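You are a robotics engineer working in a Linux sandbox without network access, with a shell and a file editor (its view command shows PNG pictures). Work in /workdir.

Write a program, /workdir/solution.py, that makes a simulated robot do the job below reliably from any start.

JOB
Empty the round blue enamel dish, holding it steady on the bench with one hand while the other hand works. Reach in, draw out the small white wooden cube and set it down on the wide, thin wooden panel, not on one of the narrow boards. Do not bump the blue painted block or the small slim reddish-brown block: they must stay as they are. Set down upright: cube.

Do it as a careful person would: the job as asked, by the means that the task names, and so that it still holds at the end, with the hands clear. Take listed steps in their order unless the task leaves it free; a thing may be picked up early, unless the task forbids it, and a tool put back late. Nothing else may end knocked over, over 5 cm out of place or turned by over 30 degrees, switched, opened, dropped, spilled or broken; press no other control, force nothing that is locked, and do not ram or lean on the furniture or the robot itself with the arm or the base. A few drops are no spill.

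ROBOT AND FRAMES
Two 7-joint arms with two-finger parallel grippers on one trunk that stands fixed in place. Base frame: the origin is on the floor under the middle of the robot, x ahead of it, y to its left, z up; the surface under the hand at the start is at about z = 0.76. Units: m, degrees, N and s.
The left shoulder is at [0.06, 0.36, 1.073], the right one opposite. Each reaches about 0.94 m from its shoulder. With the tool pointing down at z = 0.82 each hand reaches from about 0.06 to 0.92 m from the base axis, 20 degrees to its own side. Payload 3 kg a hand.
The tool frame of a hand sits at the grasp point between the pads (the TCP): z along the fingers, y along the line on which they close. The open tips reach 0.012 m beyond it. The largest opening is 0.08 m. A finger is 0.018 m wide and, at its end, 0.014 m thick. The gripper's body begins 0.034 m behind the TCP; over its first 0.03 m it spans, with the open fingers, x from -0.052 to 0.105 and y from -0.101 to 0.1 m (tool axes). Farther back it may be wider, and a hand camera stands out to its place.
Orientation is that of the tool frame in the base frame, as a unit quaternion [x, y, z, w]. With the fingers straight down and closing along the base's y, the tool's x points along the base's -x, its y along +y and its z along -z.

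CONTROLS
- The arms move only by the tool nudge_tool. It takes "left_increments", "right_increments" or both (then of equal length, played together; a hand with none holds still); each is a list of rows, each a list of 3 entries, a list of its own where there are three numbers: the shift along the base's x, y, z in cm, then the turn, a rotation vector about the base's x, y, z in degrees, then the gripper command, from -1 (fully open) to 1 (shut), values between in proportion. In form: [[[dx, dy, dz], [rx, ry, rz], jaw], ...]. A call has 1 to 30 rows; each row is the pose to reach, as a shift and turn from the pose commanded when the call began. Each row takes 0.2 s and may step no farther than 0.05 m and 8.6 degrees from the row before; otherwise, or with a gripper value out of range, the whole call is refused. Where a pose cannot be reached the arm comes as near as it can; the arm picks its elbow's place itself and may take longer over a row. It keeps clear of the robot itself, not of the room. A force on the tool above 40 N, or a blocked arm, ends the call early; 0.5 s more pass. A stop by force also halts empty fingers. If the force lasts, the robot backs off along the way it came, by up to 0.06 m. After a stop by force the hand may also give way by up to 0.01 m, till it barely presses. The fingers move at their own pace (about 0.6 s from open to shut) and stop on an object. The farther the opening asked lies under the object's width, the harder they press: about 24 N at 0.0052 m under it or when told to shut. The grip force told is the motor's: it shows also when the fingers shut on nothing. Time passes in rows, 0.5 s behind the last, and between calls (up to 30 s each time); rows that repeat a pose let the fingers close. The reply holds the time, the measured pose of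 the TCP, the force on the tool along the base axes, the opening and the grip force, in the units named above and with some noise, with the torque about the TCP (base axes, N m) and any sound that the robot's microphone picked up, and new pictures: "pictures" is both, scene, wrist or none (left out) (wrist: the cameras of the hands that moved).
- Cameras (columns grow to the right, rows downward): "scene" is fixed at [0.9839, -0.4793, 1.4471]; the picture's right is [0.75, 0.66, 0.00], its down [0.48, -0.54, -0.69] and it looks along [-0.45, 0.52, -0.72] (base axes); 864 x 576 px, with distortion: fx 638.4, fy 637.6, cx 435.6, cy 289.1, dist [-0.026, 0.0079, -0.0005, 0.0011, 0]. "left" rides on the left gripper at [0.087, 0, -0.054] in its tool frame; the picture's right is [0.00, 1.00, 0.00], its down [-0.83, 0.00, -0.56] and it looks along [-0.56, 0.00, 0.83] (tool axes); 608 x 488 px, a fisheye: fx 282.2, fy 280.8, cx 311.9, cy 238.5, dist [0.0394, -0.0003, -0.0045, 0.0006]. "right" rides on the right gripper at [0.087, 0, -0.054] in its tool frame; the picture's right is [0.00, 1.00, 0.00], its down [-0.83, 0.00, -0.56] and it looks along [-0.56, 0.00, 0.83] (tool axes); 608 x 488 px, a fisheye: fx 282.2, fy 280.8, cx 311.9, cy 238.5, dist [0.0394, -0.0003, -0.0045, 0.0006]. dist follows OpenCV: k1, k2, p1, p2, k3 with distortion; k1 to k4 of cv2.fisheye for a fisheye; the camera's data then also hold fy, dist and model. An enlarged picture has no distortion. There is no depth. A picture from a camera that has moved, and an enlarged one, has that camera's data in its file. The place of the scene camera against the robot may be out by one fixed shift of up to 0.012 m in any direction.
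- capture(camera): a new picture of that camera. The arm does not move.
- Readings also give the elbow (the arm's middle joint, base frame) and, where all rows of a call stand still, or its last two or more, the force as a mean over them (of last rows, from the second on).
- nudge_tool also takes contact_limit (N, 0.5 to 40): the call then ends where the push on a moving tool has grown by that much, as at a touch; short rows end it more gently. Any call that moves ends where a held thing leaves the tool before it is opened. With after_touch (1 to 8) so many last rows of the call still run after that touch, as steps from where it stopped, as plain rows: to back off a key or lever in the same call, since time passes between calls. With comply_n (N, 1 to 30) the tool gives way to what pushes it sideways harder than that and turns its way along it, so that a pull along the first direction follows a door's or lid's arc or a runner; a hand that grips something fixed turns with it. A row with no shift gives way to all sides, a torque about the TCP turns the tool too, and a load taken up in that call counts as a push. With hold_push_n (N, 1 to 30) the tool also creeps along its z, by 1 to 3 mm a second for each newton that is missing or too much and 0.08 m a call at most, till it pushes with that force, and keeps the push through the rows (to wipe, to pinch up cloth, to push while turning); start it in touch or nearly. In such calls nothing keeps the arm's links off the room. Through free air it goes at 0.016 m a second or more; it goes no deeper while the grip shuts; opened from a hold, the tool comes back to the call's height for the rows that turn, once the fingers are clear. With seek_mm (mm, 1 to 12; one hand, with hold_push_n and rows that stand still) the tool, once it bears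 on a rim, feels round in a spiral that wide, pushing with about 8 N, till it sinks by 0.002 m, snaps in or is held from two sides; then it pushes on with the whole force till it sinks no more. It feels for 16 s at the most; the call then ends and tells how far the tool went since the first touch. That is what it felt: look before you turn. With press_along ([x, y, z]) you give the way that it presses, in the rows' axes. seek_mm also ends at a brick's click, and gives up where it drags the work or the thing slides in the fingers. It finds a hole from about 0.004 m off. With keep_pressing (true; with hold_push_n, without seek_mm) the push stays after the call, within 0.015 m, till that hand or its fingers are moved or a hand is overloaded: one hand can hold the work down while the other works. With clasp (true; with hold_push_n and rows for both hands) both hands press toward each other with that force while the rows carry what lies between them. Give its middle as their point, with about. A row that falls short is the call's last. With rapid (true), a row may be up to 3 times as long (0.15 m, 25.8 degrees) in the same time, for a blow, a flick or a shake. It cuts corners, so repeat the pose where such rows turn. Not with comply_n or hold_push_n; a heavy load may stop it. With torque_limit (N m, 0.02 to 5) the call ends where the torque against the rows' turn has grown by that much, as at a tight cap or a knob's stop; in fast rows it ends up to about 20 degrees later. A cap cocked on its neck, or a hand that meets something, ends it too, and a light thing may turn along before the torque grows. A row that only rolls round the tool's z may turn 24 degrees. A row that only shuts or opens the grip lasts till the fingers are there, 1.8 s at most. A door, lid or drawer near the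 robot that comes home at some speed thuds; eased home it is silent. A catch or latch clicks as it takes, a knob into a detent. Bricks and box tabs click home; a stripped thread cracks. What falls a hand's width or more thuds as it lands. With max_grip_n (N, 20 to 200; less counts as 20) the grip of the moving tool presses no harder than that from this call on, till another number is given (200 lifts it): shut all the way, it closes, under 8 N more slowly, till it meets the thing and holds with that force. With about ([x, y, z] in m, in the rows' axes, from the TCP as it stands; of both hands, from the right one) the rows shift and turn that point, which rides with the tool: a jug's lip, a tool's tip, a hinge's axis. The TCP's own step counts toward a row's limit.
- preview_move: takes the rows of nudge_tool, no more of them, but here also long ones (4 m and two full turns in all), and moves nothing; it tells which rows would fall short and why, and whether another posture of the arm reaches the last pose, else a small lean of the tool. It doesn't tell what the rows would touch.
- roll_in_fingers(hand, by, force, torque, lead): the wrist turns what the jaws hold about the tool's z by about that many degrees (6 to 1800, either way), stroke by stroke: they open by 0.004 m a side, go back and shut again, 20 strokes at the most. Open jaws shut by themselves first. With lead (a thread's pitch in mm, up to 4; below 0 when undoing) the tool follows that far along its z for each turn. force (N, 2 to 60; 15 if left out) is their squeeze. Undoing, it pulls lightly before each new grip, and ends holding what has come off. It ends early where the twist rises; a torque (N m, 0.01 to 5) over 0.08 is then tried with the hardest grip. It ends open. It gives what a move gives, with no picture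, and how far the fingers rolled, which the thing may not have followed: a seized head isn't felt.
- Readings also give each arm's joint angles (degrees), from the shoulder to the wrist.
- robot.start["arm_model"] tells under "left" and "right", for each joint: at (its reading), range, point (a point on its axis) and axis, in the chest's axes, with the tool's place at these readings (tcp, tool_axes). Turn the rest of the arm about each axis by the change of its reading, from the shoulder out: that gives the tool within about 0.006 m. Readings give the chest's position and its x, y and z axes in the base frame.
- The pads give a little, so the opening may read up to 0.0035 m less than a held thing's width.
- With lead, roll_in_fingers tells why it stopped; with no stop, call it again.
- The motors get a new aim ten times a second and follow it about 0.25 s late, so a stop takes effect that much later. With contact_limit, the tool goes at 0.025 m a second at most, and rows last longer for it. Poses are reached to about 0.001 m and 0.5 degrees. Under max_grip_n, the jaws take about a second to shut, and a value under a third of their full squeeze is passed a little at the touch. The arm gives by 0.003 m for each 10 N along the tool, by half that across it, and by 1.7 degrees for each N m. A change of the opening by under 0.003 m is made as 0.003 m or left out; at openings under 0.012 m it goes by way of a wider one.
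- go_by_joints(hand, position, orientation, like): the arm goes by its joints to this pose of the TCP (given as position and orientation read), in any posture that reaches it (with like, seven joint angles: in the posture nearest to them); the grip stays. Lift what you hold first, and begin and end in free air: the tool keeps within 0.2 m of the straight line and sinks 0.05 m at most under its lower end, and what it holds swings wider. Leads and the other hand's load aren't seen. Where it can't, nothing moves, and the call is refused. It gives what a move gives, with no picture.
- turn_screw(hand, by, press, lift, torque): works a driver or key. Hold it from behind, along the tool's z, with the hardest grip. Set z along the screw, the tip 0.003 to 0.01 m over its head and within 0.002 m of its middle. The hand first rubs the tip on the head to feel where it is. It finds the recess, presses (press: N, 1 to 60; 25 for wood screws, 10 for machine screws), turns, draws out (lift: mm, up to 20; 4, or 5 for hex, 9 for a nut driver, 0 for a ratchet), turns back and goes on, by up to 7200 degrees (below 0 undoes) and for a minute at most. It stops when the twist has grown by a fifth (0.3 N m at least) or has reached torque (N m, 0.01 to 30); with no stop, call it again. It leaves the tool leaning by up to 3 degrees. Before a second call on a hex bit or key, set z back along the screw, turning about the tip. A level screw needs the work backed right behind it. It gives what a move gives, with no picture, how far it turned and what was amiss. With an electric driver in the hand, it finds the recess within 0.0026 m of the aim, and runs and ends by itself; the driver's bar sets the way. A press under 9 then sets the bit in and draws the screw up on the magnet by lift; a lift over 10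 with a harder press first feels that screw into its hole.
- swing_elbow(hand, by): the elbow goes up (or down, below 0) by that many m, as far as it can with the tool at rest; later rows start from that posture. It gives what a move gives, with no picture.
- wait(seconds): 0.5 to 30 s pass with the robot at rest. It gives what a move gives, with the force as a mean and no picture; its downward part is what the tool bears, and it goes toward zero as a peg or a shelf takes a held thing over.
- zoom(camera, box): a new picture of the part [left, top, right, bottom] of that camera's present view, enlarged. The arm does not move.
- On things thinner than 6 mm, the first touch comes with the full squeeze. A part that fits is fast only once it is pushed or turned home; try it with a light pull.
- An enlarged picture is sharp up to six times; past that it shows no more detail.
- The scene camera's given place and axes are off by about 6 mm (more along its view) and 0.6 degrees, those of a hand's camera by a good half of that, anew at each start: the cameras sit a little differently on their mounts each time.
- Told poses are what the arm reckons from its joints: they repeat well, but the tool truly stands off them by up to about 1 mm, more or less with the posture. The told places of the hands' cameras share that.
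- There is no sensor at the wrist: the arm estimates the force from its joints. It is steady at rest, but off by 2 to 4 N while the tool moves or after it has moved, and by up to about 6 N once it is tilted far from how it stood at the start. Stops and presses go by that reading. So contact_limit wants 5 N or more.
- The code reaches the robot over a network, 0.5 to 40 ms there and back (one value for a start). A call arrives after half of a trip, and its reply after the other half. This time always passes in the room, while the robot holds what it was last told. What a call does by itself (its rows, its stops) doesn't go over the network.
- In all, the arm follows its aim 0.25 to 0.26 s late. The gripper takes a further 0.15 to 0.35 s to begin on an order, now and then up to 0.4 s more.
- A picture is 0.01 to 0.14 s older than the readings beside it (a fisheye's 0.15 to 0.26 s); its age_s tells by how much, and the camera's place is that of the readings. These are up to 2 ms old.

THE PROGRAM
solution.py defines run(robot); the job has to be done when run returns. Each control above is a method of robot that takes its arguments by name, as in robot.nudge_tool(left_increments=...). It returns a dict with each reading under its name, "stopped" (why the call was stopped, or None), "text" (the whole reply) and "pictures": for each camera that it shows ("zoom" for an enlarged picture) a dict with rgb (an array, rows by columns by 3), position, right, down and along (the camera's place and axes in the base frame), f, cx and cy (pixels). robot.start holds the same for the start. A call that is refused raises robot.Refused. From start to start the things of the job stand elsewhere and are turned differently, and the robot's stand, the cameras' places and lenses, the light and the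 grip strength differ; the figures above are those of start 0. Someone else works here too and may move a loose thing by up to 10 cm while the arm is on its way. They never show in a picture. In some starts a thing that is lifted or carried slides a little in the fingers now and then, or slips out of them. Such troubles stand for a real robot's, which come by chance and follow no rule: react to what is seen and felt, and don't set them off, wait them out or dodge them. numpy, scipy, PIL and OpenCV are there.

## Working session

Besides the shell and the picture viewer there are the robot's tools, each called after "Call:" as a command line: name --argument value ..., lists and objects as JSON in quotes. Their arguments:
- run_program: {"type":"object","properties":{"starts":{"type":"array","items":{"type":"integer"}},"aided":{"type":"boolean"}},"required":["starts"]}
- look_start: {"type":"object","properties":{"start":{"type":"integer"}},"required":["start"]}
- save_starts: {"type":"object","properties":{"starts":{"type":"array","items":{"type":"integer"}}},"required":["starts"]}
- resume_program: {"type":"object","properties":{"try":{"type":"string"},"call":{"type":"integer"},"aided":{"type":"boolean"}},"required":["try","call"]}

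Start 0 reads:
time_s: 0.0
left_position: [0.5711, 0.1839, 1.0168]
left_orientation: [0.0, 1.0, 0.0, 0.0]
left_wrist_force: [0.0, 0.0, 0.0]
left_wrist_torque: [0.0, 0.0, 0.0]
left_finger_gap: 0.0799
left_grip_force: 0.1
left_joint angles: [13.9, 2.2, 5.1, 124.2, -0.2, 53.6, 19.1]
left_elbow: [0.1499, 0.3299, 1.386]
right_position: [0.5794, -0.2518, 1.0088]
right_orientation: [0.0, 1.0, 0.0, 0.0]
right_wrist_force: [0.0, 0.0, 0.0]
right_wrist_torque: [0.0, 0.0, 0.0]
right_finger_gap: 0.0799
right_grip_force: 0.0
right_joint angles: [7.1, 1.2, 4.7, 126.8, -0.1, 52.0, 11.8]
right_elbow: [0.148, -0.342, 1.3868]
chest position: [0.0001, 0.0001, 1.0728]
chest axes: [[1.0, -0.0002, 0.0], [0.0002, 1.0, 0.0], [0.0, 0.0, 1.0]]
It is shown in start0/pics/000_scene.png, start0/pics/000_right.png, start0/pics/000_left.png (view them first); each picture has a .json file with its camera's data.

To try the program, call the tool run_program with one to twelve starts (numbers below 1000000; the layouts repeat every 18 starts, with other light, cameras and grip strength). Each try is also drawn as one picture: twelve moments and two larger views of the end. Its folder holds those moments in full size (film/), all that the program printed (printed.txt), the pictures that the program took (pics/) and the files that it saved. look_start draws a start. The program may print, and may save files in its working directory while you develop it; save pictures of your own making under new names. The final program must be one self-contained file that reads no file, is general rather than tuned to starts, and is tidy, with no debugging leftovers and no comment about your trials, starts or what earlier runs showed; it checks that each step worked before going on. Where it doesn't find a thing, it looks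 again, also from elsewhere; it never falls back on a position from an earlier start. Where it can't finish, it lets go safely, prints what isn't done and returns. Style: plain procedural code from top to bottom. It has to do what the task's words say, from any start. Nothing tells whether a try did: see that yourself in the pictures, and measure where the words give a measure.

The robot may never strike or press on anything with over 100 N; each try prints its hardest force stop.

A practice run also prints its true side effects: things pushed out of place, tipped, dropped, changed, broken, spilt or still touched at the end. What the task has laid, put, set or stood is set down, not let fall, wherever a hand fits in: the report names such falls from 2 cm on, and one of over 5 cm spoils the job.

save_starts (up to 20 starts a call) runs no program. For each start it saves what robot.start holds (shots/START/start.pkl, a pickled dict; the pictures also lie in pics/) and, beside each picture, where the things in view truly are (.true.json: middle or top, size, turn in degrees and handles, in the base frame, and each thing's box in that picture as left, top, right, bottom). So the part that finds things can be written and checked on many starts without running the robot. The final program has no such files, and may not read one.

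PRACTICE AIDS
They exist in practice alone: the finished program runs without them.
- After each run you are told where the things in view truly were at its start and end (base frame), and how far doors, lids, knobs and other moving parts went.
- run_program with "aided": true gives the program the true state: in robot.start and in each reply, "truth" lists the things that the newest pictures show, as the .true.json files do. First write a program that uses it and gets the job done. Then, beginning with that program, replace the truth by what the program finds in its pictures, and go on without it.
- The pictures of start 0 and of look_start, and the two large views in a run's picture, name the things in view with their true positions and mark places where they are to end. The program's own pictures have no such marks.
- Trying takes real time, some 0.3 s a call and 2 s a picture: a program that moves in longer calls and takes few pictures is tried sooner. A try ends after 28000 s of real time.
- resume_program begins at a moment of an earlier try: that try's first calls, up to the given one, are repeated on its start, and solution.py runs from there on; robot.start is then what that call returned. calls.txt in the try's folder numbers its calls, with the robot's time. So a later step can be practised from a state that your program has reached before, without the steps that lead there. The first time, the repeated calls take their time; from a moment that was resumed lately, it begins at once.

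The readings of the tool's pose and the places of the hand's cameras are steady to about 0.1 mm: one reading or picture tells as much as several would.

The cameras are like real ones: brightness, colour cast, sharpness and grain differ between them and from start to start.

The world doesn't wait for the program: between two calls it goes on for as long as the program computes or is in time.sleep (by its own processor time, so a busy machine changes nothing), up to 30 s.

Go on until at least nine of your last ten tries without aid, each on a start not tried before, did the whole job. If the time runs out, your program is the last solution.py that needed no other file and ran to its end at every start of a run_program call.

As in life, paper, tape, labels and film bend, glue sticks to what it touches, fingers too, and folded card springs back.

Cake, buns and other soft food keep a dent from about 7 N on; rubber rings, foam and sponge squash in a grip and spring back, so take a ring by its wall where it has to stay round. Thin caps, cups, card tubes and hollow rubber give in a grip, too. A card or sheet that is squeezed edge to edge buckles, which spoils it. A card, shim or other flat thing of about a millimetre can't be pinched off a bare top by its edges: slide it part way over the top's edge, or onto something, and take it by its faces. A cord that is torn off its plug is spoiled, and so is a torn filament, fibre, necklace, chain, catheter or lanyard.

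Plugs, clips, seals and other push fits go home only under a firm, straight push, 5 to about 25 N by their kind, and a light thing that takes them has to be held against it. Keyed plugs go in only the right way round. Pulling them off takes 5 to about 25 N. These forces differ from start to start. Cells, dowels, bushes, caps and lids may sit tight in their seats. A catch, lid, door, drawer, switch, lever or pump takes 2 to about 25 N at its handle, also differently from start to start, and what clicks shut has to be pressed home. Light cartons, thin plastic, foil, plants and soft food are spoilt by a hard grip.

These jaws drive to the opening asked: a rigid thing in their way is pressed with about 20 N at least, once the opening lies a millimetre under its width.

```bash
cd /workdir; ls -laR . | head -50; cat start0/pics/*.json; nproc; python3 -c "import cv2, scipy, numpy; print(cv2.__version__, scipy.__version__, numpy.__version__)"
```

```text
.:
total 16
drwxr-xr-x  4 agent agent 4096 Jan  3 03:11 .
drwxr-xr-x 22 root  root  4096 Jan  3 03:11 ..
drwxr-xr-x  2 agent agent 4096 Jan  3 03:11 pics
drwxr-xr-x  3 agent agent 4096 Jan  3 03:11 start0

./pics:
total 8
drwxr-xr-x 2 agent agent 4096 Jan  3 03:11 .
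drwxr-xr-x 4 agent agent 4096 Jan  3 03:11 ..

./start0:
total 12
drwxr-xr-x 3 agent agent 4096 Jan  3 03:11 .
drwxr-xr-x 4 agent agent 4096 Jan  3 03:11 ..
drwxr-xr-x 2 agent agent 4096 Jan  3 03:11 pics

./start0/pics:
total 1424
drwxr-xr-x 2 agent agent   4096 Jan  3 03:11 .
drwxr-xr-x 3 agent agent   4096 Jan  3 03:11 ..
-rw-r--r-- 1 agent agent    270 Jan  1  1970 000_left.json
-rw-r--r-- 1 agent agent 393617 Jan  1  1970 000_left.png
-rw-r--r-- 1 agent agent    270 Jan  1  1970 000_right.json
-rw-r--r-- 1 agent agent 358026 Jan  1  1970 000_right.png
-rw-r--r-- 1 agent agent    274 Jan  1  1970 000_scene.json
-rw-r--r-- 1 agent agent 679848 Jan  1  1970 000_scene.png
{"position": [0.4846, 0.184, 1.0701], "right": [0.0006, 1.0, 0.0009], "down": [0.8274, -0.001, 0.5616], "along": [0.5616, 0.0004, -0.8274], "f": 282.2, "cx": 311.9, "cy": 238.5, "fy": 280.8, "dist": [0.0394, -0.0003, -0.0045, 0.0006], "model": "fisheye", "age_s": 0.161}{"position": [0.4934, -0.252, 1.0629], "right": [-0.0007, 1.0, 0.0009], "down": [0.8271, 0.0001, 0.562], "along": [0.562, 0.0012, -0.8271], "f": 282.2, "cx": 311.9, "cy": 238.5, "fy": 280.8, "dist": [0.0394, -0.0003, -0.0045, 0.0006], "model": "fisheye", "age_s": 0.188}{"position": [0.9839, -0.4793, 1.4471], "right": [0.753, 0.658, 0.0], "down": [0.4755, -0.5443, -0.6911], "along": [-0.4547, 0.5204, -0.7227], "f": 638.4, "cx": 435.6, "cy": 289.1, "fy": 637.6, "dist": [-0.026, 0.0079, -0.0005, 0.0011, 0], "model": "radial", "age_s": 0.018}2
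4.12.0 1.16.1 2.3.5
```

View /workdir/start0/pics/000_scene.png

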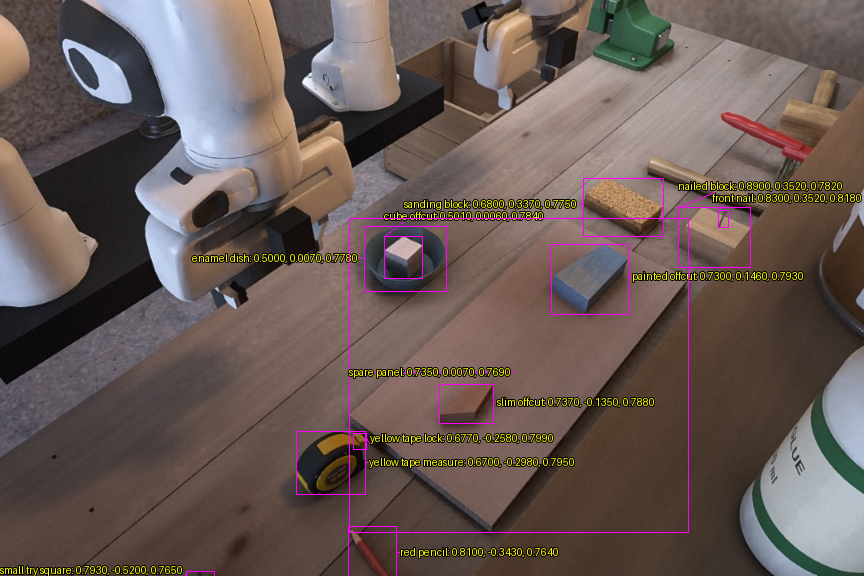

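View /workdir/start0/pics/000_right.png

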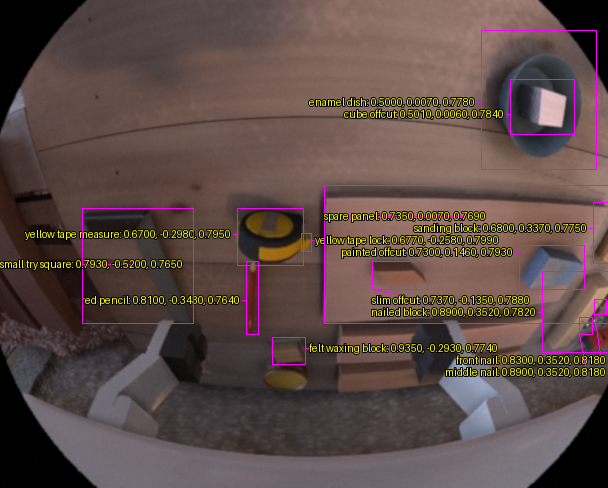

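View /workdir/start0/pics/000_left.png

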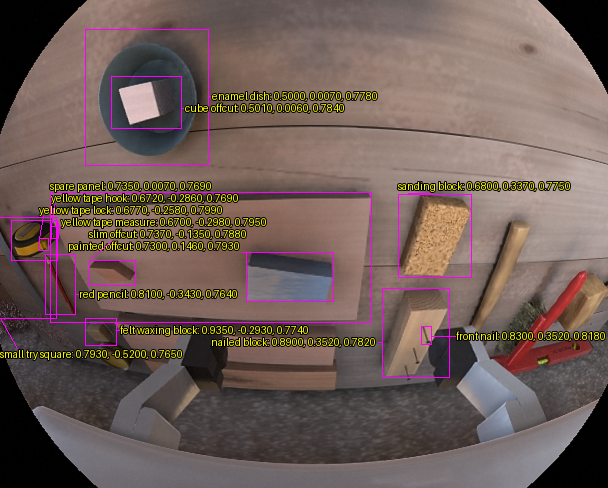

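Call:
save_starts --starts '[0,1,2,3,4,5,6,7,8,9,10,11,12,13,14,15,16,17]'

```text
shots/0: start.pkl, pics/000_scene.true.json, pics/000_right.true.json, pics/000_left.true.json
shots/1: start.pkl, pics/000_scene.true.json, pics/000_right.true.json, pics/000_left.true.json
shots/2: start.pkl, pics/000_scene.true.json, pics/000_right.true.json, pics/000_left.true.json
shots/3: start.pkl, pics/000_scene.true.json, pics/000_right.true.json, pics/000_left.true.json
shots/4: start.pkl, pics/000_scene.true.json, pics/000_right.true.json, pics/000_left.true.json
shots/5: start.pkl, pics/000_scene.true.json, pics/000_right.true.json, pics/000_left.true.json
shots/6: start.pkl, pics/000_scene.true.json, pics/000_right.true.json, pics/000_left.true.json
shots/7: start.pkl, pics/000_scene.true.json, pics/000_right.true.json, pics/000_left.true.json
shots/8: start.pkl, pics/000_scene.true.json, pics/000_right.true.json, pics/000_left.true.json
shots/9: start.pkl, pics/000_scene.true.json, pics/000_right.true.json, pics/000_left.true.json
shots/10: start.pkl, pics/000_scene.true.json, pics/000_right.true.json, pics/000_left.true.json
shots/11: start.pkl, pics/000_scene.true.json, pics/000_right.true.json, pics/000_left.true.json
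shots/12: start.pkl, pics/000_scene.true.json, pics/000_right.true.json, pics/000_left.true.json
shots/13: start.pkl, pics/000_scene.true.json, pics/000_right.true.json, pics/000_left.true.json
shots/14: start.pkl, pics/000_scene.true.json, pics/000_right.true.json, pics/000_left.true.json
shots/15: start.pkl, pics/000_scene.true.json, pics/000_right.true.json, pics/000_left.true.json
shots/16: start.pkl, pics/000_scene.true.json, pics/000_right.true.json, pics/000_left.true.json
shots/17: start.pkl, pics/000_scene.true.json, pics/000_right.true.json, pics/000_left.true.json
```

```bash
cd /workdir; ls shots/0 shots/0/pics; cat shots/0/pics/000_scene.true.json; echo; python3 -c "
import pickle
s=pickle.load(open('shots/0/start.pkl','rb'))
for k,v in s.items():
    if k=='pictures':
        for c,p in v.items(): print(c,{a:(b if a!='rgb' else b.shape) for a,b in p.items()})
    else: print(k,repr(v))
"
```

```text
shots/0:
pics
start.pkl

shots/0/pics:
000_left.json
000_left.png
000_left.true.json
000_right.json
000_right.png
000_right.true.json
000_scene.json
000_scene.png
000_scene.true.json
{"time_s": 0.0, "things": [{"name": "enamel dish", "centre": [0.5, 0.007, 0.778], "size": [0.12, 0.117, 0.036], "yaw": -90.0, "tilt": 0, "foot_top_z": [0.76, 0.796], "box": [364, 226, 446, 291]}, {"name": "cube offcut", "centre": [0.501, 0.006, 0.784], "size": [0.044, 0.039, 0.04], "yaw": -90.0, "tilt": 0, "foot_top_z": [0.764, 0.804], "box": [384, 236, 422, 278]}, {"name": "spare panel top", "top": [0.735, 0.007, 0.778], "size": [0.44, 0.19], "yaw": -90.0}, {"name": "painted offcut", "centre": [0.73, 0.146, 0.793], "size": [0.113, 0.062, 0.03], "yaw": -90.0, "tilt": 0, "foot_top_z": [0.778, 0.808], "box": [551, 244, 628, 314]}, {"name": "slim offcut", "centre": [0.737, -0.135, 0.788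], "size": [0.077, 0.03, 0.02], "yaw": -90.0, "tilt": 0, "foot_top_z": [0.778, 0.798], "box": [439, 384, 493, 423]}, {"name": "yellow tape lock", "centre": [0.677, -0.258, 0.799], "handles": [[0.678, -0.255, 0.799]], "moves": "slides", "axis": [0.0, 0.0, -1.0], "now": 0.0, "shut_open": [0.0, 0.01], "box": [353, 433, 366, 449]}, {"name": "yellow tape measure", "centre": [0.67, -0.298, 0.795], "size": [0.072, 0.035, 0.07], "yaw": 80.0, "tilt": 0, "foot_top_z": [0.76, 0.83], "box": [296, 431, 365, 494]}, {"name": "yellow tape hook", "centre": [0.672, -0.286, 0.769], "handles": [[0.676, -0.262, 0.766]], "moves": "slides", "axis": [0.17, 0.98, 0.0], "now": -0.0, "shut_open": [0.0, 0.554]}, {"name": "sanding block", "centre": [0.68, 0.337, 0.775], "size": [0.11, 0.062, 0.03], "yaw": -5.0, "tilt": 0, "foot_top_z": [0.76, 0.79], "box": [583, 178, 663, 236]}, {"name": "spare panel", "centre": [0.735, 0.007, 0.769], "size": [0.48, 0.215, 0.018], "yaw": -89.0, "tilt": 0, "foot_top_z": [0.76, 0.778], "box": [349, 218, 688, 532]}, {"name": "red pencil", "centre": [0.81, -0.343, 0.764], "size": [0.17, 0.009, 0.007], "yaw": -10.0, "tilt": 0, "foot_top_z": [0.76, 0.767], "box": [348, 526, 396, 584]}, {"name": "front nail", "centre": [0.83, 0.352, 0.818], "moves": "slides", "axis": [0.0, 0.0, -1.0], "now": 0.0, "shut_open": [0.0, 0.029], "box": [718, 210, 728, 227]}, {"name": "small try square", "centre": [0.793, -0.52, 0.765], "size": [0.285, 0.12, 0.016], "yaw": 0.0, "tilt": 2, "foot_top_z": [0.753, 0.777], "box": [186, 571, 214, 583]}, {"name": "middle nail", "centre": [0.89, 0.352, 0.818], "moves": "slides", "axis": [0.0, 0.0, -1.0], "now": 0.0, "shut_open": [0.0, 0.029]}, {"name": "felt waxing block", "centre": [0.935, -0.293, 0.774], "size": [0.052, 0.042, 0.028], "yaw": -80.0, "tilt":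 0, "foot_top_z": [0.76, 0.788]}, {"name": "nailed block", "centre": [0.89, 0.352, 0.782], "size": [0.2, 0.06, 0.045], "yaw": 0.0, "tilt": 0, "foot_top_z": [0.76, 0.805], "box": [678, 207, 750, 267]}]}
stopped None
text 'time_s: 0.0\nleft_position: [0.5711, 0.1839, 1.0168]\nleft_orientation: [0.0, 1.0, 0.0, 0.0]\nleft_wrist_force: [0.0, 0.0, 0.0]\nleft_wrist_torque: [0.0, 0.0, 0.0]\nleft_finger_gap: 0.0799\nleft_grip_force: 0.1\nleft_joint angles: [13.9, 2.2, 5.1, 124.2, -0.2, 53.6, 19.1]\nleft_elbow: [0.1499, 0.3299, 1.386]\nright_position: [0.5794, -0.2518, 1.0088]\nright_orientation: [0.0, 1.0, 0.0, 0.0]\nright_wrist_force: [0.0, 0.0, 0.0]\nright_wrist_torque: [0.0, 0.0, 0.0]\nright_finger_gap: 0.0799\nright_grip_force: 0.0\nright_joint angles: [7.1, 1.2, 4.7, 126.8, -0.1, 52.0, 11.8]\nright_elbow: [0.148, -0.342, 1.3868]\nchest position: [0.0001, 0.0001, 1.0728]\nchest axes: [[1.0, -0.0002, 0.0], [0.0002, 1.0, 0.0], [0.0, 0.0, 1.0]]'
time_s 0.0
left_position [0.5711, 0.1839, 1.0168]
left_orientation [0.0, 1.0, 0.0, 0.0]
left_wrist_force [0.0, 0.0, 0.0]
left_wrist_torque [0.0, 0.0, 0.0]
left_finger_gap 0.0799
left_grip_force 0.1
left_joint angles [13.9, 2.2, 5.1, 124.2, -0.2, 53.6, 19.1]
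left_elbow [0.1499, 0.3299, 1.386]
right_position [0.5794, -0.2518, 1.0088]
right_orientation [0.0, 1.0, 0.0, 0.0]
right_wrist_force [0.0, 0.0, 0.0]
right_wrist_torque [0.0, 0.0, 0.0]
right_finger_gap 0.0799
right_grip_force 0.0
right_joint angles [7.1, 1.2, 4.7, 126.8, -0.1, 52.0, 11.8]
right_elbow [0.148, -0.342, 1.3868]
chest position [0.0001, 0.0001, 1.0728]
chest axes [[1.0, -0.0002, 0.0], [0.0002, 1.0, 0.0], [0.0, 0.0, 1.0]]
scene {'position': array([ 0.9839, -0.4793,  1.4471]), 'right': array([0.753, 0.658, 0.   ]), 'down': array([ 0.4755, -0.5443, -0.6911]), 'along': array([-0.4547,  0.5204, -0.7227]), 'f': 638.4, 'cx': 435.6, 'cy': 289.1, 'fy': 637.6, 'dist': array([-0.026 ,  0.0079, -0.0005,  0.0011,  0.    ]), 'model': 'radial', 'age_s': 0.018, 'rgb': (576, 864, 3)}
right {'position': array([ 0.4934, -0.252 ,  1.0629]), 'right': array([-7.e-04,  1.e+00,  9.e-04]), 'down': array([8.271e-01, 1.000e-04, 5.620e-01]), 'along': array([ 0.562 ,  0.0012, -0.8271]), 'f': 282.2, 'cx': 311.9, 'cy': 238.5, 'fy': 280.8, 'dist': array([ 0.0394, -0.0003, -0.0045,  0.0006]), 'model': 'fisheye', 'age_s': 0.188, 'rgb': (488, 608, 3)}
left {'position': array([0.4846, 0.184 , 1.0701]), 'right': array([6.e-04, 1.e+00, 9.e-04]), 'down': array([ 0.8274, -0.001 ,  0.5616]), 'along': array([ 5.616e-01,  4.000e-04, -8.274e-01]), 'f': 282.2, 'cx': 311.9, 'cy': 238.5, 'fy': 280.8, 'dist': array([ 0.0394, -0.0003, -0.0045,  0.0006]), 'model': 'fisheye', 'age_s': 0.161, 'rgb': (488, 608, 3)}
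arm_model {'left': {'at': [13.92, 2.2, 5.11, 124.25, -0.24, 53.56, 19.14], 'range': [[-164.0, 164.0], [-99.0, 99.0], [-164.0, 164.0], [6.0, 174.0], [-164.0, 164.0], [-33.0, 179.0], [-209.0, 119.0]], 'point': [[0.06, 0.36, 0.0], [0.06, 0.36, 0.0], [0.0718, 0.3571, 0.3158], [0.1497, 0.3302, 0.3126], [0.4879, 0.213, 0.1509], [0.4879, 0.213, 0.1509], [0.571, 0.1841, 0.0439]], 'axis': [[0.0, 0.0, -1.0], [0.2406, 0.9706, 0.0], [-0.0373, 0.0092, -0.9993], [0.326, 0.9454, -0.0034], [-0.7599, 0.2642, 0.594], [0.3283, 0.9446, 0.0], [0.0, 0.0, 1.0]], 'slides': [False, False, False, False, False, False, False], 'tcp': [0.571, 0.1841, -0.0561], 'tool_axes': [[-1.0, 0.0005, 0.0], [0.0005, 1.0, 0.0], [0.0, 0.0, -1.0]]}, 'right': {'at': [7.08, 1.25, 4.71, 126.76, -0.15, 51.99, 11.83], 'range': [[-164.0, 164.0], [-99.0, 99.0], [-164.0, 164.0], [6.0, 174.0], [-164.0, 164.0], [-33.0, 179.0], [-209.0, 119.0]], 'point': [[0.06, -0.36, 0.0], [0.06, -0.36, 0.0], [0.0668, -0.3592, 0.3159], [0.1476, -0.3423, 0.3141], [0.4934, -0.2698, 0.1427], [0.4934, -0.2698, 0.1427], [0.5796, -0.2517, 0.0358]], 'axis': [[0.0, 0.0, 1.0], [-0.1233, 0.9924, 0.0], [0.0216, 0.0027, 0.9998], [-0.2043, 0.9789, 0.0018], [0.7712, 0.1621, -0.6157], [-0.2059, 0.9786, -0.0002], [0.0003, -0.0002, -1.0]], 'slides': [False, False, False, False, False, False, False], 'tcp': [0.5796, -0.2517, -0.0642], 'tool_axes': [[-1.0, -0.0009, -0.0003], [-0.0009, 1.0, -0.0002], [0.0003, -0.0002, -1.0]]}}
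```

```bash
cd /workdir; cat > tab.py <<'E'
import json,pickle,sys,glob,os
for s in sorted(int(os.path.basename(p)) for p in glob.glob('shots/*')):
    st=pickle.load(open(f'shots/{s}/start.pkl','rb'))
    th={}
    for c in ('scene','left','right'):
        for t in json.load(open(f'shots/{s}/pics/000_{c}.true.json'))['things']: th[t['name']]=t
    print('==',s,st['left_position'],st['right_position'],st['scene']['position'], st['chest position'])
    for n,t in th.items():
        if 'size' in t and (len(sys.argv)>1 or any(k in n for k in('dish','offcut','panel'))): print('   ',n,t.get('centre',t.get('top')),t['size'],t['yaw'],t.get('foot_top_z'))
E
python3 tab.py
python3 -c "
from PIL import Image
for c,(w,h),n in (('scene',(864,576),'s'),('left',(608,488),'l'),('right',(608,488),'r')):
  for k in range(3):
    cols=2 if c=='scene' else 3
    rows=6//cols
    M=Image.new('RGB',(w*cols,h*rows))
    for i in range(6):
        M.paste(Image.open(f'shots/{k*6+i}/pics/000_{c}.png'),(w*(i%cols),h*(i//cols)))
    M.save(f'pics/m_{n}{k}.png')
"
```

```text
Traceback (most recent call last):
  File "/workdir/tab.py", line 7, in <module>
    print('==',s,st['left_position'],st['right_position'],st['scene']['position'], st['chest position'])
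                                                          ~~^^^^^^^^^
KeyError: 'scene'
```

View /workdir/pics/m_s0.png

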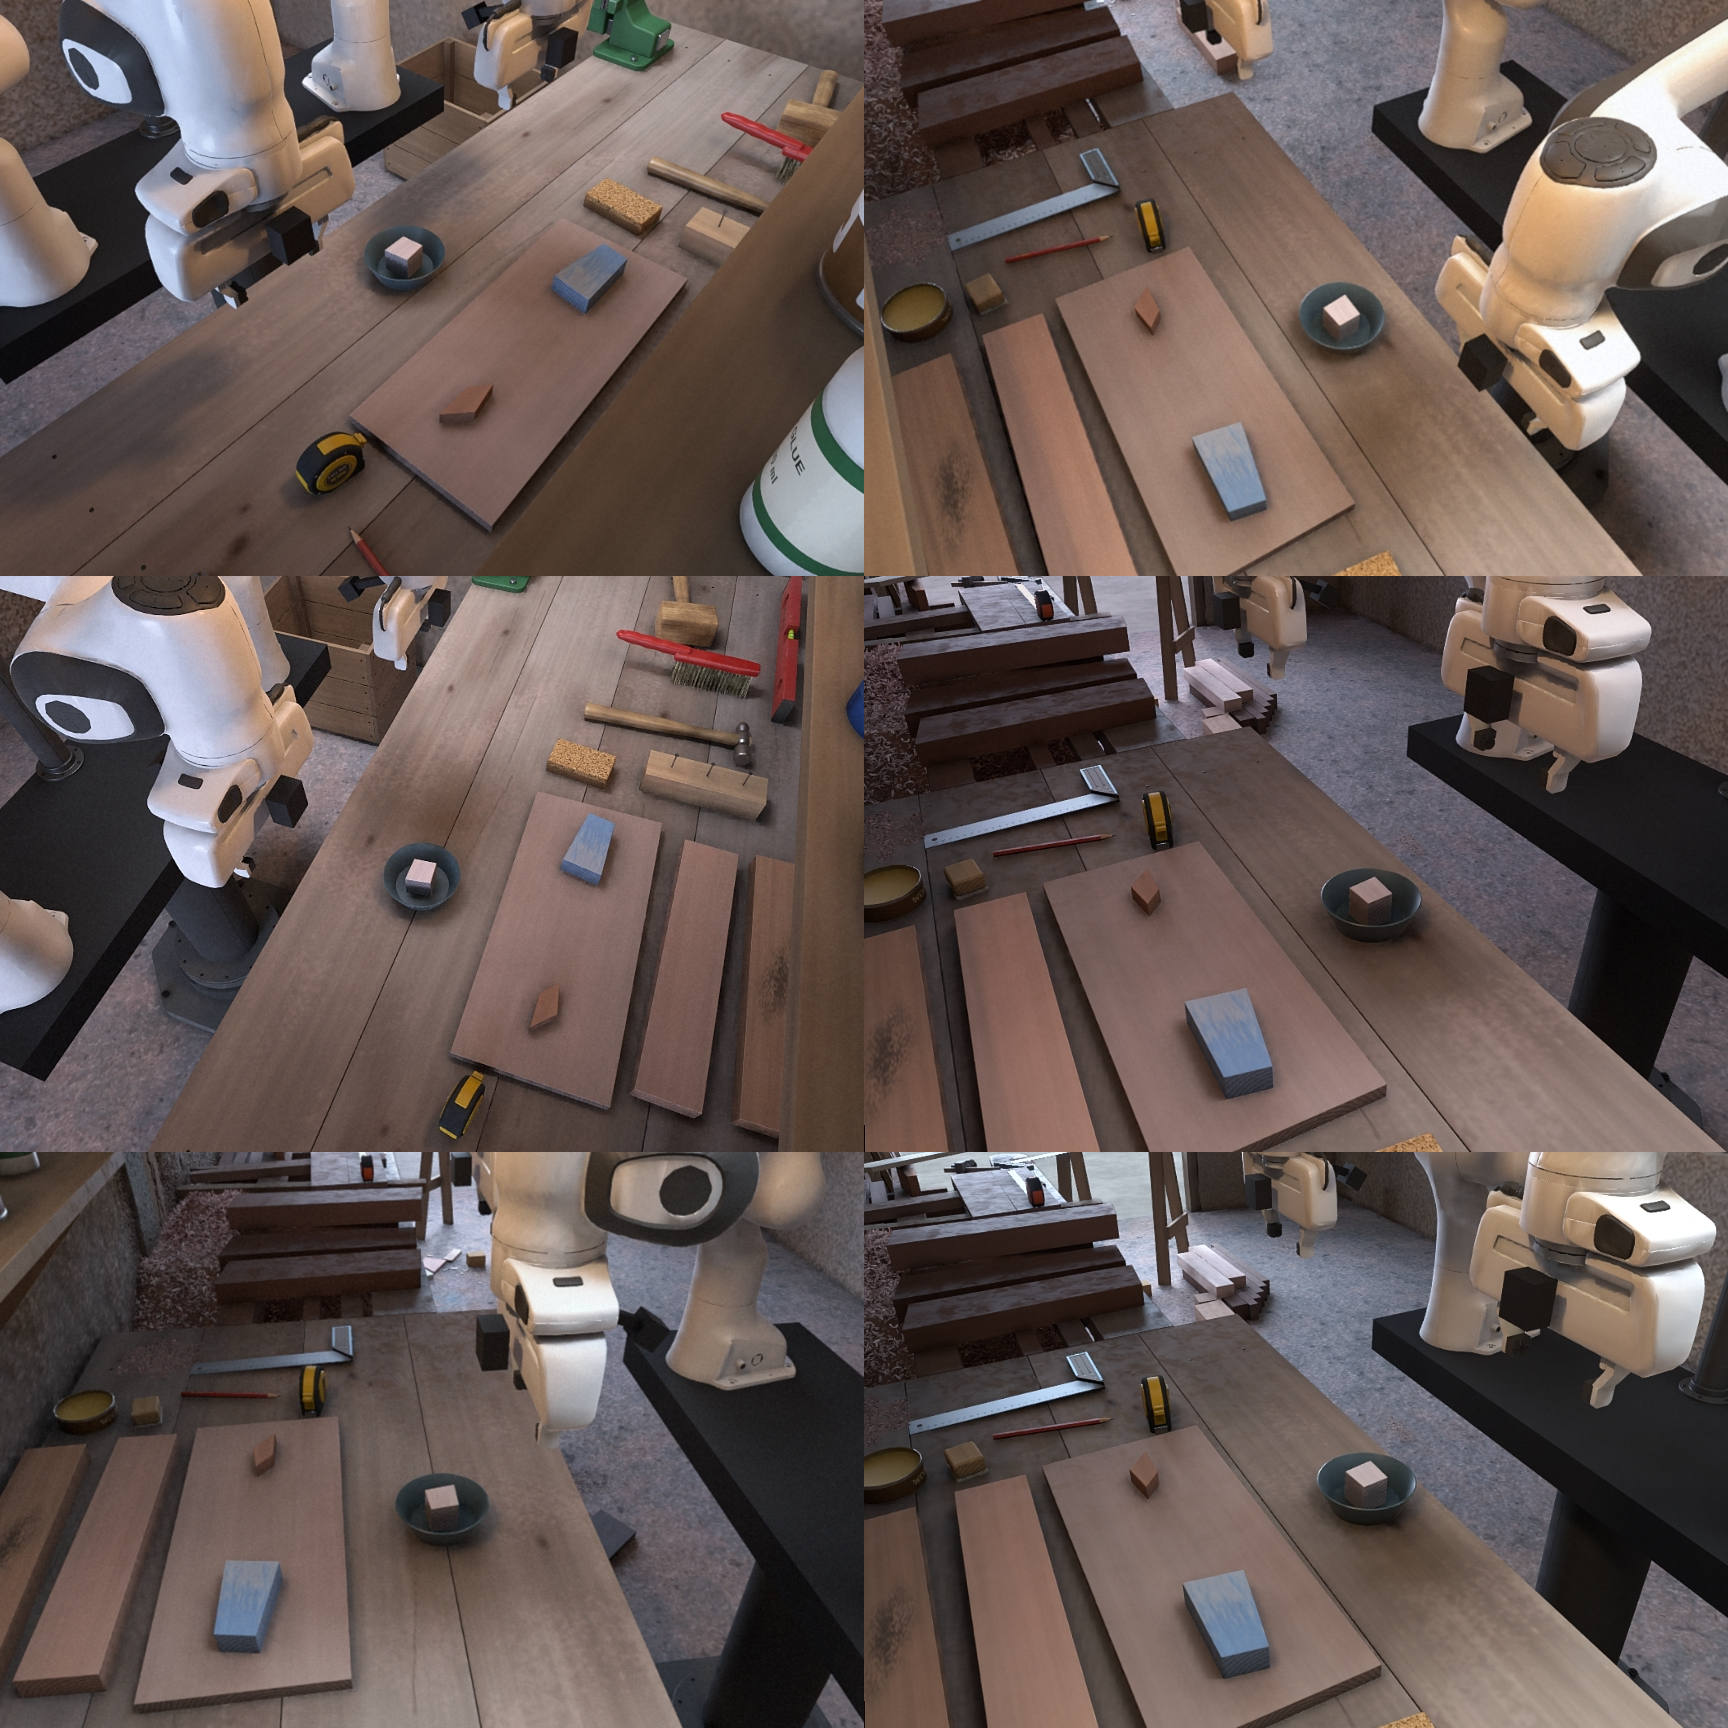

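```bash
cd /workdir; sed -i "s/st\['scene'\]/st['pictures']['scene']/" tab.py; python3 tab.py
```

```text
== 0 [0.5711, 0.1839, 1.0168] [0.5794, -0.2518, 1.0088] [ 0.9839 -0.4793  1.4471] [0.0001, 0.0001, 1.0728]
    enamel dish [0.5, 0.007, 0.778] [0.12, 0.117, 0.036] -90.0 [0.76, 0.796]
    cube offcut [0.501, 0.006, 0.784] [0.044, 0.039, 0.04] -90.0 [0.764, 0.804]
    spare panel top [0.735, 0.007, 0.778] [0.44, 0.19] -90.0 None
    painted offcut [0.73, 0.146, 0.793] [0.113, 0.062, 0.03] -90.0 [0.778, 0.808]
    slim offcut [0.737, -0.135, 0.788] [0.077, 0.03, 0.02] -90.0 [0.778, 0.798]
    spare panel [0.735, 0.007, 0.769] [0.48, 0.215, 0.018] -89.0 [0.76, 0.778]
== 1 [0.5122, 0.2405, 0.9845] [0.547, -0.2988, 1.071] [0.8527 0.4535 1.5495] [0.0003, 0.0001, 1.0731]
    enamel dish [0.52, -0.03, 0.778] [0.12, 0.117, 0.036] -90.0 [0.76, 0.796]
    cube offcut [0.521, -0.031, 0.784] [0.044, 0.039, 0.04] -90.0 [0.764, 0.804]
    spare panel top [0.755, -0.03, 0.778] [0.44, 0.19] -90.0 None
    painted offcut [0.75, 0.109, 0.793] [0.113, 0.062, 0.03] -90.0 [0.778, 0.808]
    slim offcut [0.757, -0.172, 0.788] [0.077, 0.03, 0.02] -90.0 [0.778, 0.798]
    spare panel [0.755, -0.03, 0.769] [0.48, 0.215, 0.018] -89.0 [0.76, 0.778]
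== 2 [0.488, 0.2183, 1.0228] [0.484, -0.1991, 1.078] [ 0.7933 -0.4985  1.6048] [-0.0, 0.0001, 1.0731]
    enamel dish [0.588, -0.03, 0.778] [0.12, 0.117, 0.036] -90.0 [0.76, 0.796]
    cube offcut [0.589, -0.031, 0.784] [0.044, 0.039, 0.04] -90.0 [0.764, 0.804]
    spare panel top [0.823, -0.03, 0.778] [0.44, 0.19] -90.0 None
    painted offcut [0.818, 0.109, 0.793] [0.113, 0.062, 0.03] -90.0 [0.778, 0.808]
    slim offcut [0.825, -0.172, 0.788] [0.077, 0.03, 0.02] -90.0 [0.778, 0.798]
== 3 [0.5078, 0.1754, 1.0336] [0.5815, -0.2228, 1.0192] [0.9593 0.6355 1.3317] [0.0001, -0.0, 1.0729]
    enamel dish [0.555, 0.02, 0.778] [0.12, 0.117, 0.036] -90.0 [0.76, 0.796]
    cube offcut [0.556, 0.019, 0.784] [0.044, 0.039, 0.04] -90.0 [0.764, 0.804]
    spare panel top [0.79, 0.02, 0.778] [0.44, 0.19] -90.0 None
    painted offcut [0.785, 0.159, 0.793] [0.113, 0.062, 0.03] -90.0 [0.778, 0.808]
    slim offcut [0.792, -0.122, 0.788] [0.077, 0.03, 0.02] -90.0 [0.778, 0.798]
    spare panel [0.79, 0.02, 0.769] [0.48, 0.215, 0.018] -89.0 [0.76, 0.778]
== 4 [0.5313, 0.1831, 1.0463] [0.4986, -0.2136, 1.0821] [0.6843 0.6974 1.401 ] [-0.0001, -0.0, 1.073]
    enamel dish [0.595, 0.02, 0.778] [0.12, 0.117, 0.036] -90.0 [0.76, 0.796]
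    cube offcut [0.596, 0.019, 0.784] [0.044, 0.039, 0.04] -90.0 [0.764, 0.804]
    spare panel top [0.83, 0.02, 0.778] [0.44, 0.19] -90.0 None
    painted offcut [0.825, 0.159, 0.793] [0.113, 0.062, 0.03] -90.0 [0.778, 0.808]
    slim offcut [0.832, -0.122, 0.788] [0.077, 0.03, 0.02] -90.0 [0.778, 0.798]
    spare panel [0.83, 0.02, 0.769] [0.48, 0.215, 0.018] -89.0 [0.76, 0.778]
== 5 [0.4585, 0.2533, 1.0519] [0.4657, -0.2267, 1.0217] [0.8793 0.6505 1.328 ] [-0.0, -0.0002, 1.0728]
    enamel dish [0.484, 0.02, 0.778] [0.12, 0.117, 0.036] -90.0 [0.76, 0.796]
    cube offcut [0.485, 0.019, 0.784] [0.044, 0.039, 0.04] -90.0 [0.764, 0.804]
    spare panel top [0.719, 0.02, 0.778] [0.44, 0.19] -90.0 None
    painted offcut [0.714, 0.159, 0.793] [0.113, 0.062, 0.03] -90.0 [0.778, 0.808]
    slim offcut [0.721, -0.122, 0.788] [0.077, 0.03, 0.02] -90.0 [0.778, 0.798]
    spare panel [0.719, 0.02, 0.769] [0.48, 0.215, 0.018] -89.0 [0.76, 0.778]
== 6 [0.6111, 0.2313, 1.0331] [0.4943, -0.1723, 1.0414] [ 0.8405 -0.8801  1.6495] [-0.0001, -0.0001, 1.073]
    enamel dish [0.519, 0.02, 0.778] [0.12, 0.117, 0.036] -90.0 [0.76, 0.796]
    cube offcut [0.52, 0.019, 0.784] [0.044, 0.039, 0.04] -90.0 [0.764, 0.804]
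    spare panel top [0.754, 0.02, 0.778] [0.44, 0.19] -90.0 None
    painted offcut [0.749, 0.159, 0.793] [0.113, 0.062, 0.03] -90.0 [0.778, 0.808]
    slim offcut [0.756, -0.122, 0.788] [0.077, 0.03, 0.02] -90.0 [0.778, 0.798]
    spare panel [0.754, 0.02, 0.769] [0.48, 0.215, 0.018] -89.0 [0.76, 0.778]
== 7 [0.5794, 0.2779, 1.0589] [0.477, -0.2365, 1.0045] [0.1577 0.6391 1.3969] [0.0001, -0.0, 1.0729]
    enamel dish [0.481, -0.03, 0.778] [0.12, 0.117, 0.036] -90.0 [0.76, 0.796]
    cube offcut [0.482, -0.031, 0.784] [0.044, 0.039, 0.04] -90.0 [0.764, 0.804]
    spare panel top [0.716, -0.03, 0.778] [0.44, 0.19] -90.0 None
    painted offcut [0.711, 0.109, 0.793] [0.113, 0.062, 0.03] -90.0 [0.778, 0.808]
    slim offcut [0.718, -0.172, 0.788] [0.077, 0.03, 0.02] -90.0 [0.778, 0.798]
    spare panel [0.716, -0.03, 0.769] [0.48, 0.215, 0.018] -89.0 [0.76, 0.778]
== 8 [0.4911, 0.2076, 1.0905] [0.6505, -0.194, 1.0414] [0.9033 0.7166 1.3283] [0.0001, -0.0001, 1.0729]
    enamel dish [0.6, 0.06, 0.778] [0.12, 0.117, 0.036] -90.0 [0.76, 0.796]
    cube offcut [0.601, 0.059, 0.784] [0.044, 0.039, 0.04] -90.0 [0.764, 0.804]
    spare panel top [0.835, 0.06, 0.778] [0.44, 0.19] -90.0 None
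    painted offcut [0.83, 0.199, 0.793] [0.113, 0.062, 0.03] -90.0 [0.778, 0.808]
    slim offcut [0.837, -0.082, 0.788] [0.077, 0.03, 0.02] -90.0 [0.778, 0.798]
    spare panel [0.835, 0.06, 0.769] [0.48, 0.215, 0.018] -89.0 [0.76, 0.778]
== 9 [0.4692, 0.2879, 1.0207] [0.5621, -0.1351, 1.0211] [0.8217 0.5378 1.5654] [-0.0001, -0.0, 1.0731]
    enamel dish [0.5, 0.071, 0.778] [0.12, 0.117, 0.036] -90.0 [0.76, 0.796]
    cube offcut [0.501, 0.07, 0.784] [0.044, 0.039, 0.04] -90.0 [0.764, 0.804]
    spare panel top [0.735, 0.071, 0.778] [0.44, 0.19] -90.0 None
    painted offcut [0.73, 0.21, 0.793] [0.113, 0.062, 0.03] -90.0 [0.778, 0.808]
    slim offcut [0.737, -0.071, 0.788] [0.077, 0.03, 0.02] -90.0 [0.778, 0.798]
    spare panel [0.735, 0.071, 0.769] [0.48, 0.215, 0.018] -89.0 [0.76, 0.778]
== 10 [0.5041, 0.2493, 1.0153] [0.6085, -0.2887, 1.0091] [0.7949 0.6098 1.4453] [-0.0002, 0.0001, 1.073]
    enamel dish [0.55, -0.025, 0.778] [0.12, 0.117, 0.036] -90.0 [0.76, 0.796]
    cube offcut [0.551, -0.026, 0.784] [0.044, 0.039, 0.04] -90.0 [0.764, 0.804]
    spare panel top [0.785, -0.025, 0.778] [0.44, 0.19] -90.0 None
    painted offcut [0.78, 0.114, 0.793] [0.113, 0.062, 0.03] -90.0 [0.778, 0.808]
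    slim offcut [0.787, -0.167, 0.788] [0.077, 0.03, 0.02] -90.0 [0.778, 0.798]
    spare panel [0.785, -0.025, 0.769] [0.48, 0.215, 0.018] -89.0 [0.76, 0.778]
== 11 [0.4636, 0.3043, 1.0209] [0.4893, -0.1791, 1.0086] [1.0351 0.0718 1.599 ] [0.0, -0.0, 1.0731]
    enamel dish [0.498, 0.07, 0.778] [0.12, 0.117, 0.036] -90.0 [0.76, 0.796]
    cube offcut [0.499, 0.069, 0.784] [0.044, 0.039, 0.04] -90.0 [0.764, 0.804]
    spare panel top [0.733, 0.07, 0.778] [0.44, 0.19] -90.0 None
    painted offcut [0.728, 0.209, 0.793] [0.113, 0.062, 0.03] -90.0 [0.778, 0.808]
    slim offcut [0.735, -0.072, 0.788] [0.077, 0.03, 0.02] -90.0 [0.778, 0.798]
    spare panel [0.733, 0.07, 0.769] [0.48, 0.215, 0.018] -89.0 [0.76, 0.778]
== 12 [0.5847, 0.2222, 1.0386] [0.5718, -0.199, 1.0247] [ 0.9427 -0.1565  1.6151] [-0.0001, 0.0001, 1.073]
    enamel dish [0.453, 0.02, 0.778] [0.12, 0.117, 0.036] -90.0 [0.76, 0.796]
    cube offcut [0.454, 0.019, 0.784] [0.044, 0.039, 0.04] -90.0 [0.764, 0.804]
    spare panel top [0.688, 0.02, 0.778] [0.44, 0.19] -90.0 None
    painted offcut [0.683, 0.159, 0.793] [0.113, 0.062, 0.03] -90.0 [0.778, 0.808]
    slim offcut [0.69, -0.122, 0.788] [0.077, 0.03, 0.02] -90.0 [0.778, 0.798]
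    spare panel [0.688, 0.02, 0.769] [0.48, 0.215, 0.018] -89.0 [0.76, 0.778]
== 13 [0.5549, 0.1613, 1.0191] [0.4631, -0.2481, 0.9961] [0.8261 0.5835 1.4701] [-0.0001, 0.0002, 1.0728]
    enamel dish [0.6, -0.023, 0.778] [0.12, 0.117, 0.036] -90.0 [0.76, 0.796]
    cube offcut [0.601, -0.024, 0.784] [0.044, 0.039, 0.04] -90.0 [0.764, 0.804]
    spare panel top [0.835, -0.023, 0.778] [0.44, 0.19] -90.0 None
    painted offcut [0.83, 0.116, 0.793] [0.113, 0.062, 0.03] -90.0 [0.778, 0.808]
    slim offcut [0.837, -0.165, 0.788] [0.077, 0.03, 0.02] -90.0 [0.778, 0.798]
    spare panel [0.835, -0.023, 0.769] [0.48, 0.215, 0.018] -89.0 [0.76, 0.778]
== 14 [0.5831, 0.345, 1.0075] [0.5505, -0.1689, 1.0331] [0.1684 0.7412 1.387 ] [0.0, -0.0003, 1.073]
    enamel dish [0.436, 0.02, 0.778] [0.12, 0.117, 0.036] -90.0 [0.76, 0.796]
    cube offcut [0.437, 0.019, 0.784] [0.044, 0.039, 0.04] -90.0 [0.764, 0.804]
    spare panel top [0.671, 0.02, 0.778] [0.44, 0.19] -90.0 None
    painted offcut [0.666, 0.159, 0.793] [0.113, 0.062, 0.03] -90.0 [0.778, 0.808]
    slim offcut [0.673, -0.122, 0.788] [0.077, 0.03, 0.02] -90.0 [0.778, 0.798]
    spare panel [0.671, 0.02, 0.769] [0.48, 0.215, 0.018] -89.0 [0.76, 0.778]
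== 15 [0.5758, 0.2772, 1.0562] [0.6632, -0.2038, 1.0573] [0.0367 0.554  1.3815] [0.0001, 0.0, 1.0731]
    enamel dish [0.453, 0.07, 0.778] [0.12, 0.117, 0.036] -90.0 [0.76, 0.796]
    cube offcut [0.454, 0.069, 0.784] [0.044, 0.039, 0.04] -90.0 [0.764, 0.804]
    spare panel top [0.688, 0.07, 0.778] [0.44, 0.19] -90.0 None
    painted offcut [0.683, 0.209, 0.793] [0.113, 0.062, 0.03] -90.0 [0.778, 0.808]
    slim offcut [0.69, -0.072, 0.788] [0.077, 0.03, 0.02] -90.0 [0.778, 0.798]
    spare panel [0.688, 0.07, 0.769] [0.48, 0.215, 0.018] -89.0 [0.76, 0.778]
== 16 [0.5052, 0.2653, 0.9998] [0.502, -0.2214, 0.993] [0.9021 0.4847 1.5101] [0.0, -0.0001, 1.073]
    enamel dish [0.473, 0.02, 0.778] [0.12, 0.117, 0.036] -90.0 [0.76, 0.796]
    cube offcut [0.474, 0.019, 0.784] [0.044, 0.039, 0.04] -90.0 [0.764, 0.804]
    spare panel top [0.708, 0.02, 0.778] [0.44, 0.19] -90.0 None
    painted offcut [0.703, 0.159, 0.793] [0.113, 0.062, 0.03] -90.0 [0.778, 0.808]
    slim offcut [0.71, -0.122, 0.788] [0.077, 0.03, 0.02] -90.0 [0.778, 0.798]
    spare panel [0.708, 0.02, 0.769] [0.48, 0.215, 0.018] -89.0 [0.76, 0.778]
== 17 [0.6093, 0.2734, 1.0269] [0.5707, -0.1647, 1.0799] [ 0.9921 -0.1972  1.5832] [-0.0001, 0.0001, 1.073]
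    enamel dish [0.466, 0.02, 0.778] [0.12, 0.117, 0.036] -90.0 [0.76, 0.796]
    cube offcut [0.467, 0.019, 0.784] [0.044, 0.039, 0.04] -90.0 [0.764, 0.804]
    spare panel top [0.701, 0.02, 0.778] [0.44, 0.19] -90.0 None
    painted offcut [0.696, 0.159, 0.793] [0.113, 0.062, 0.03] -90.0 [0.778, 0.808]
    slim offcut [0.703, -0.122, 0.788] [0.077, 0.03, 0.02] -90.0 [0.778, 0.798]
    spare panel [0.701, 0.02, 0.769] [0.48, 0.215, 0.018] -89.0 [0.76, 0.778]
```

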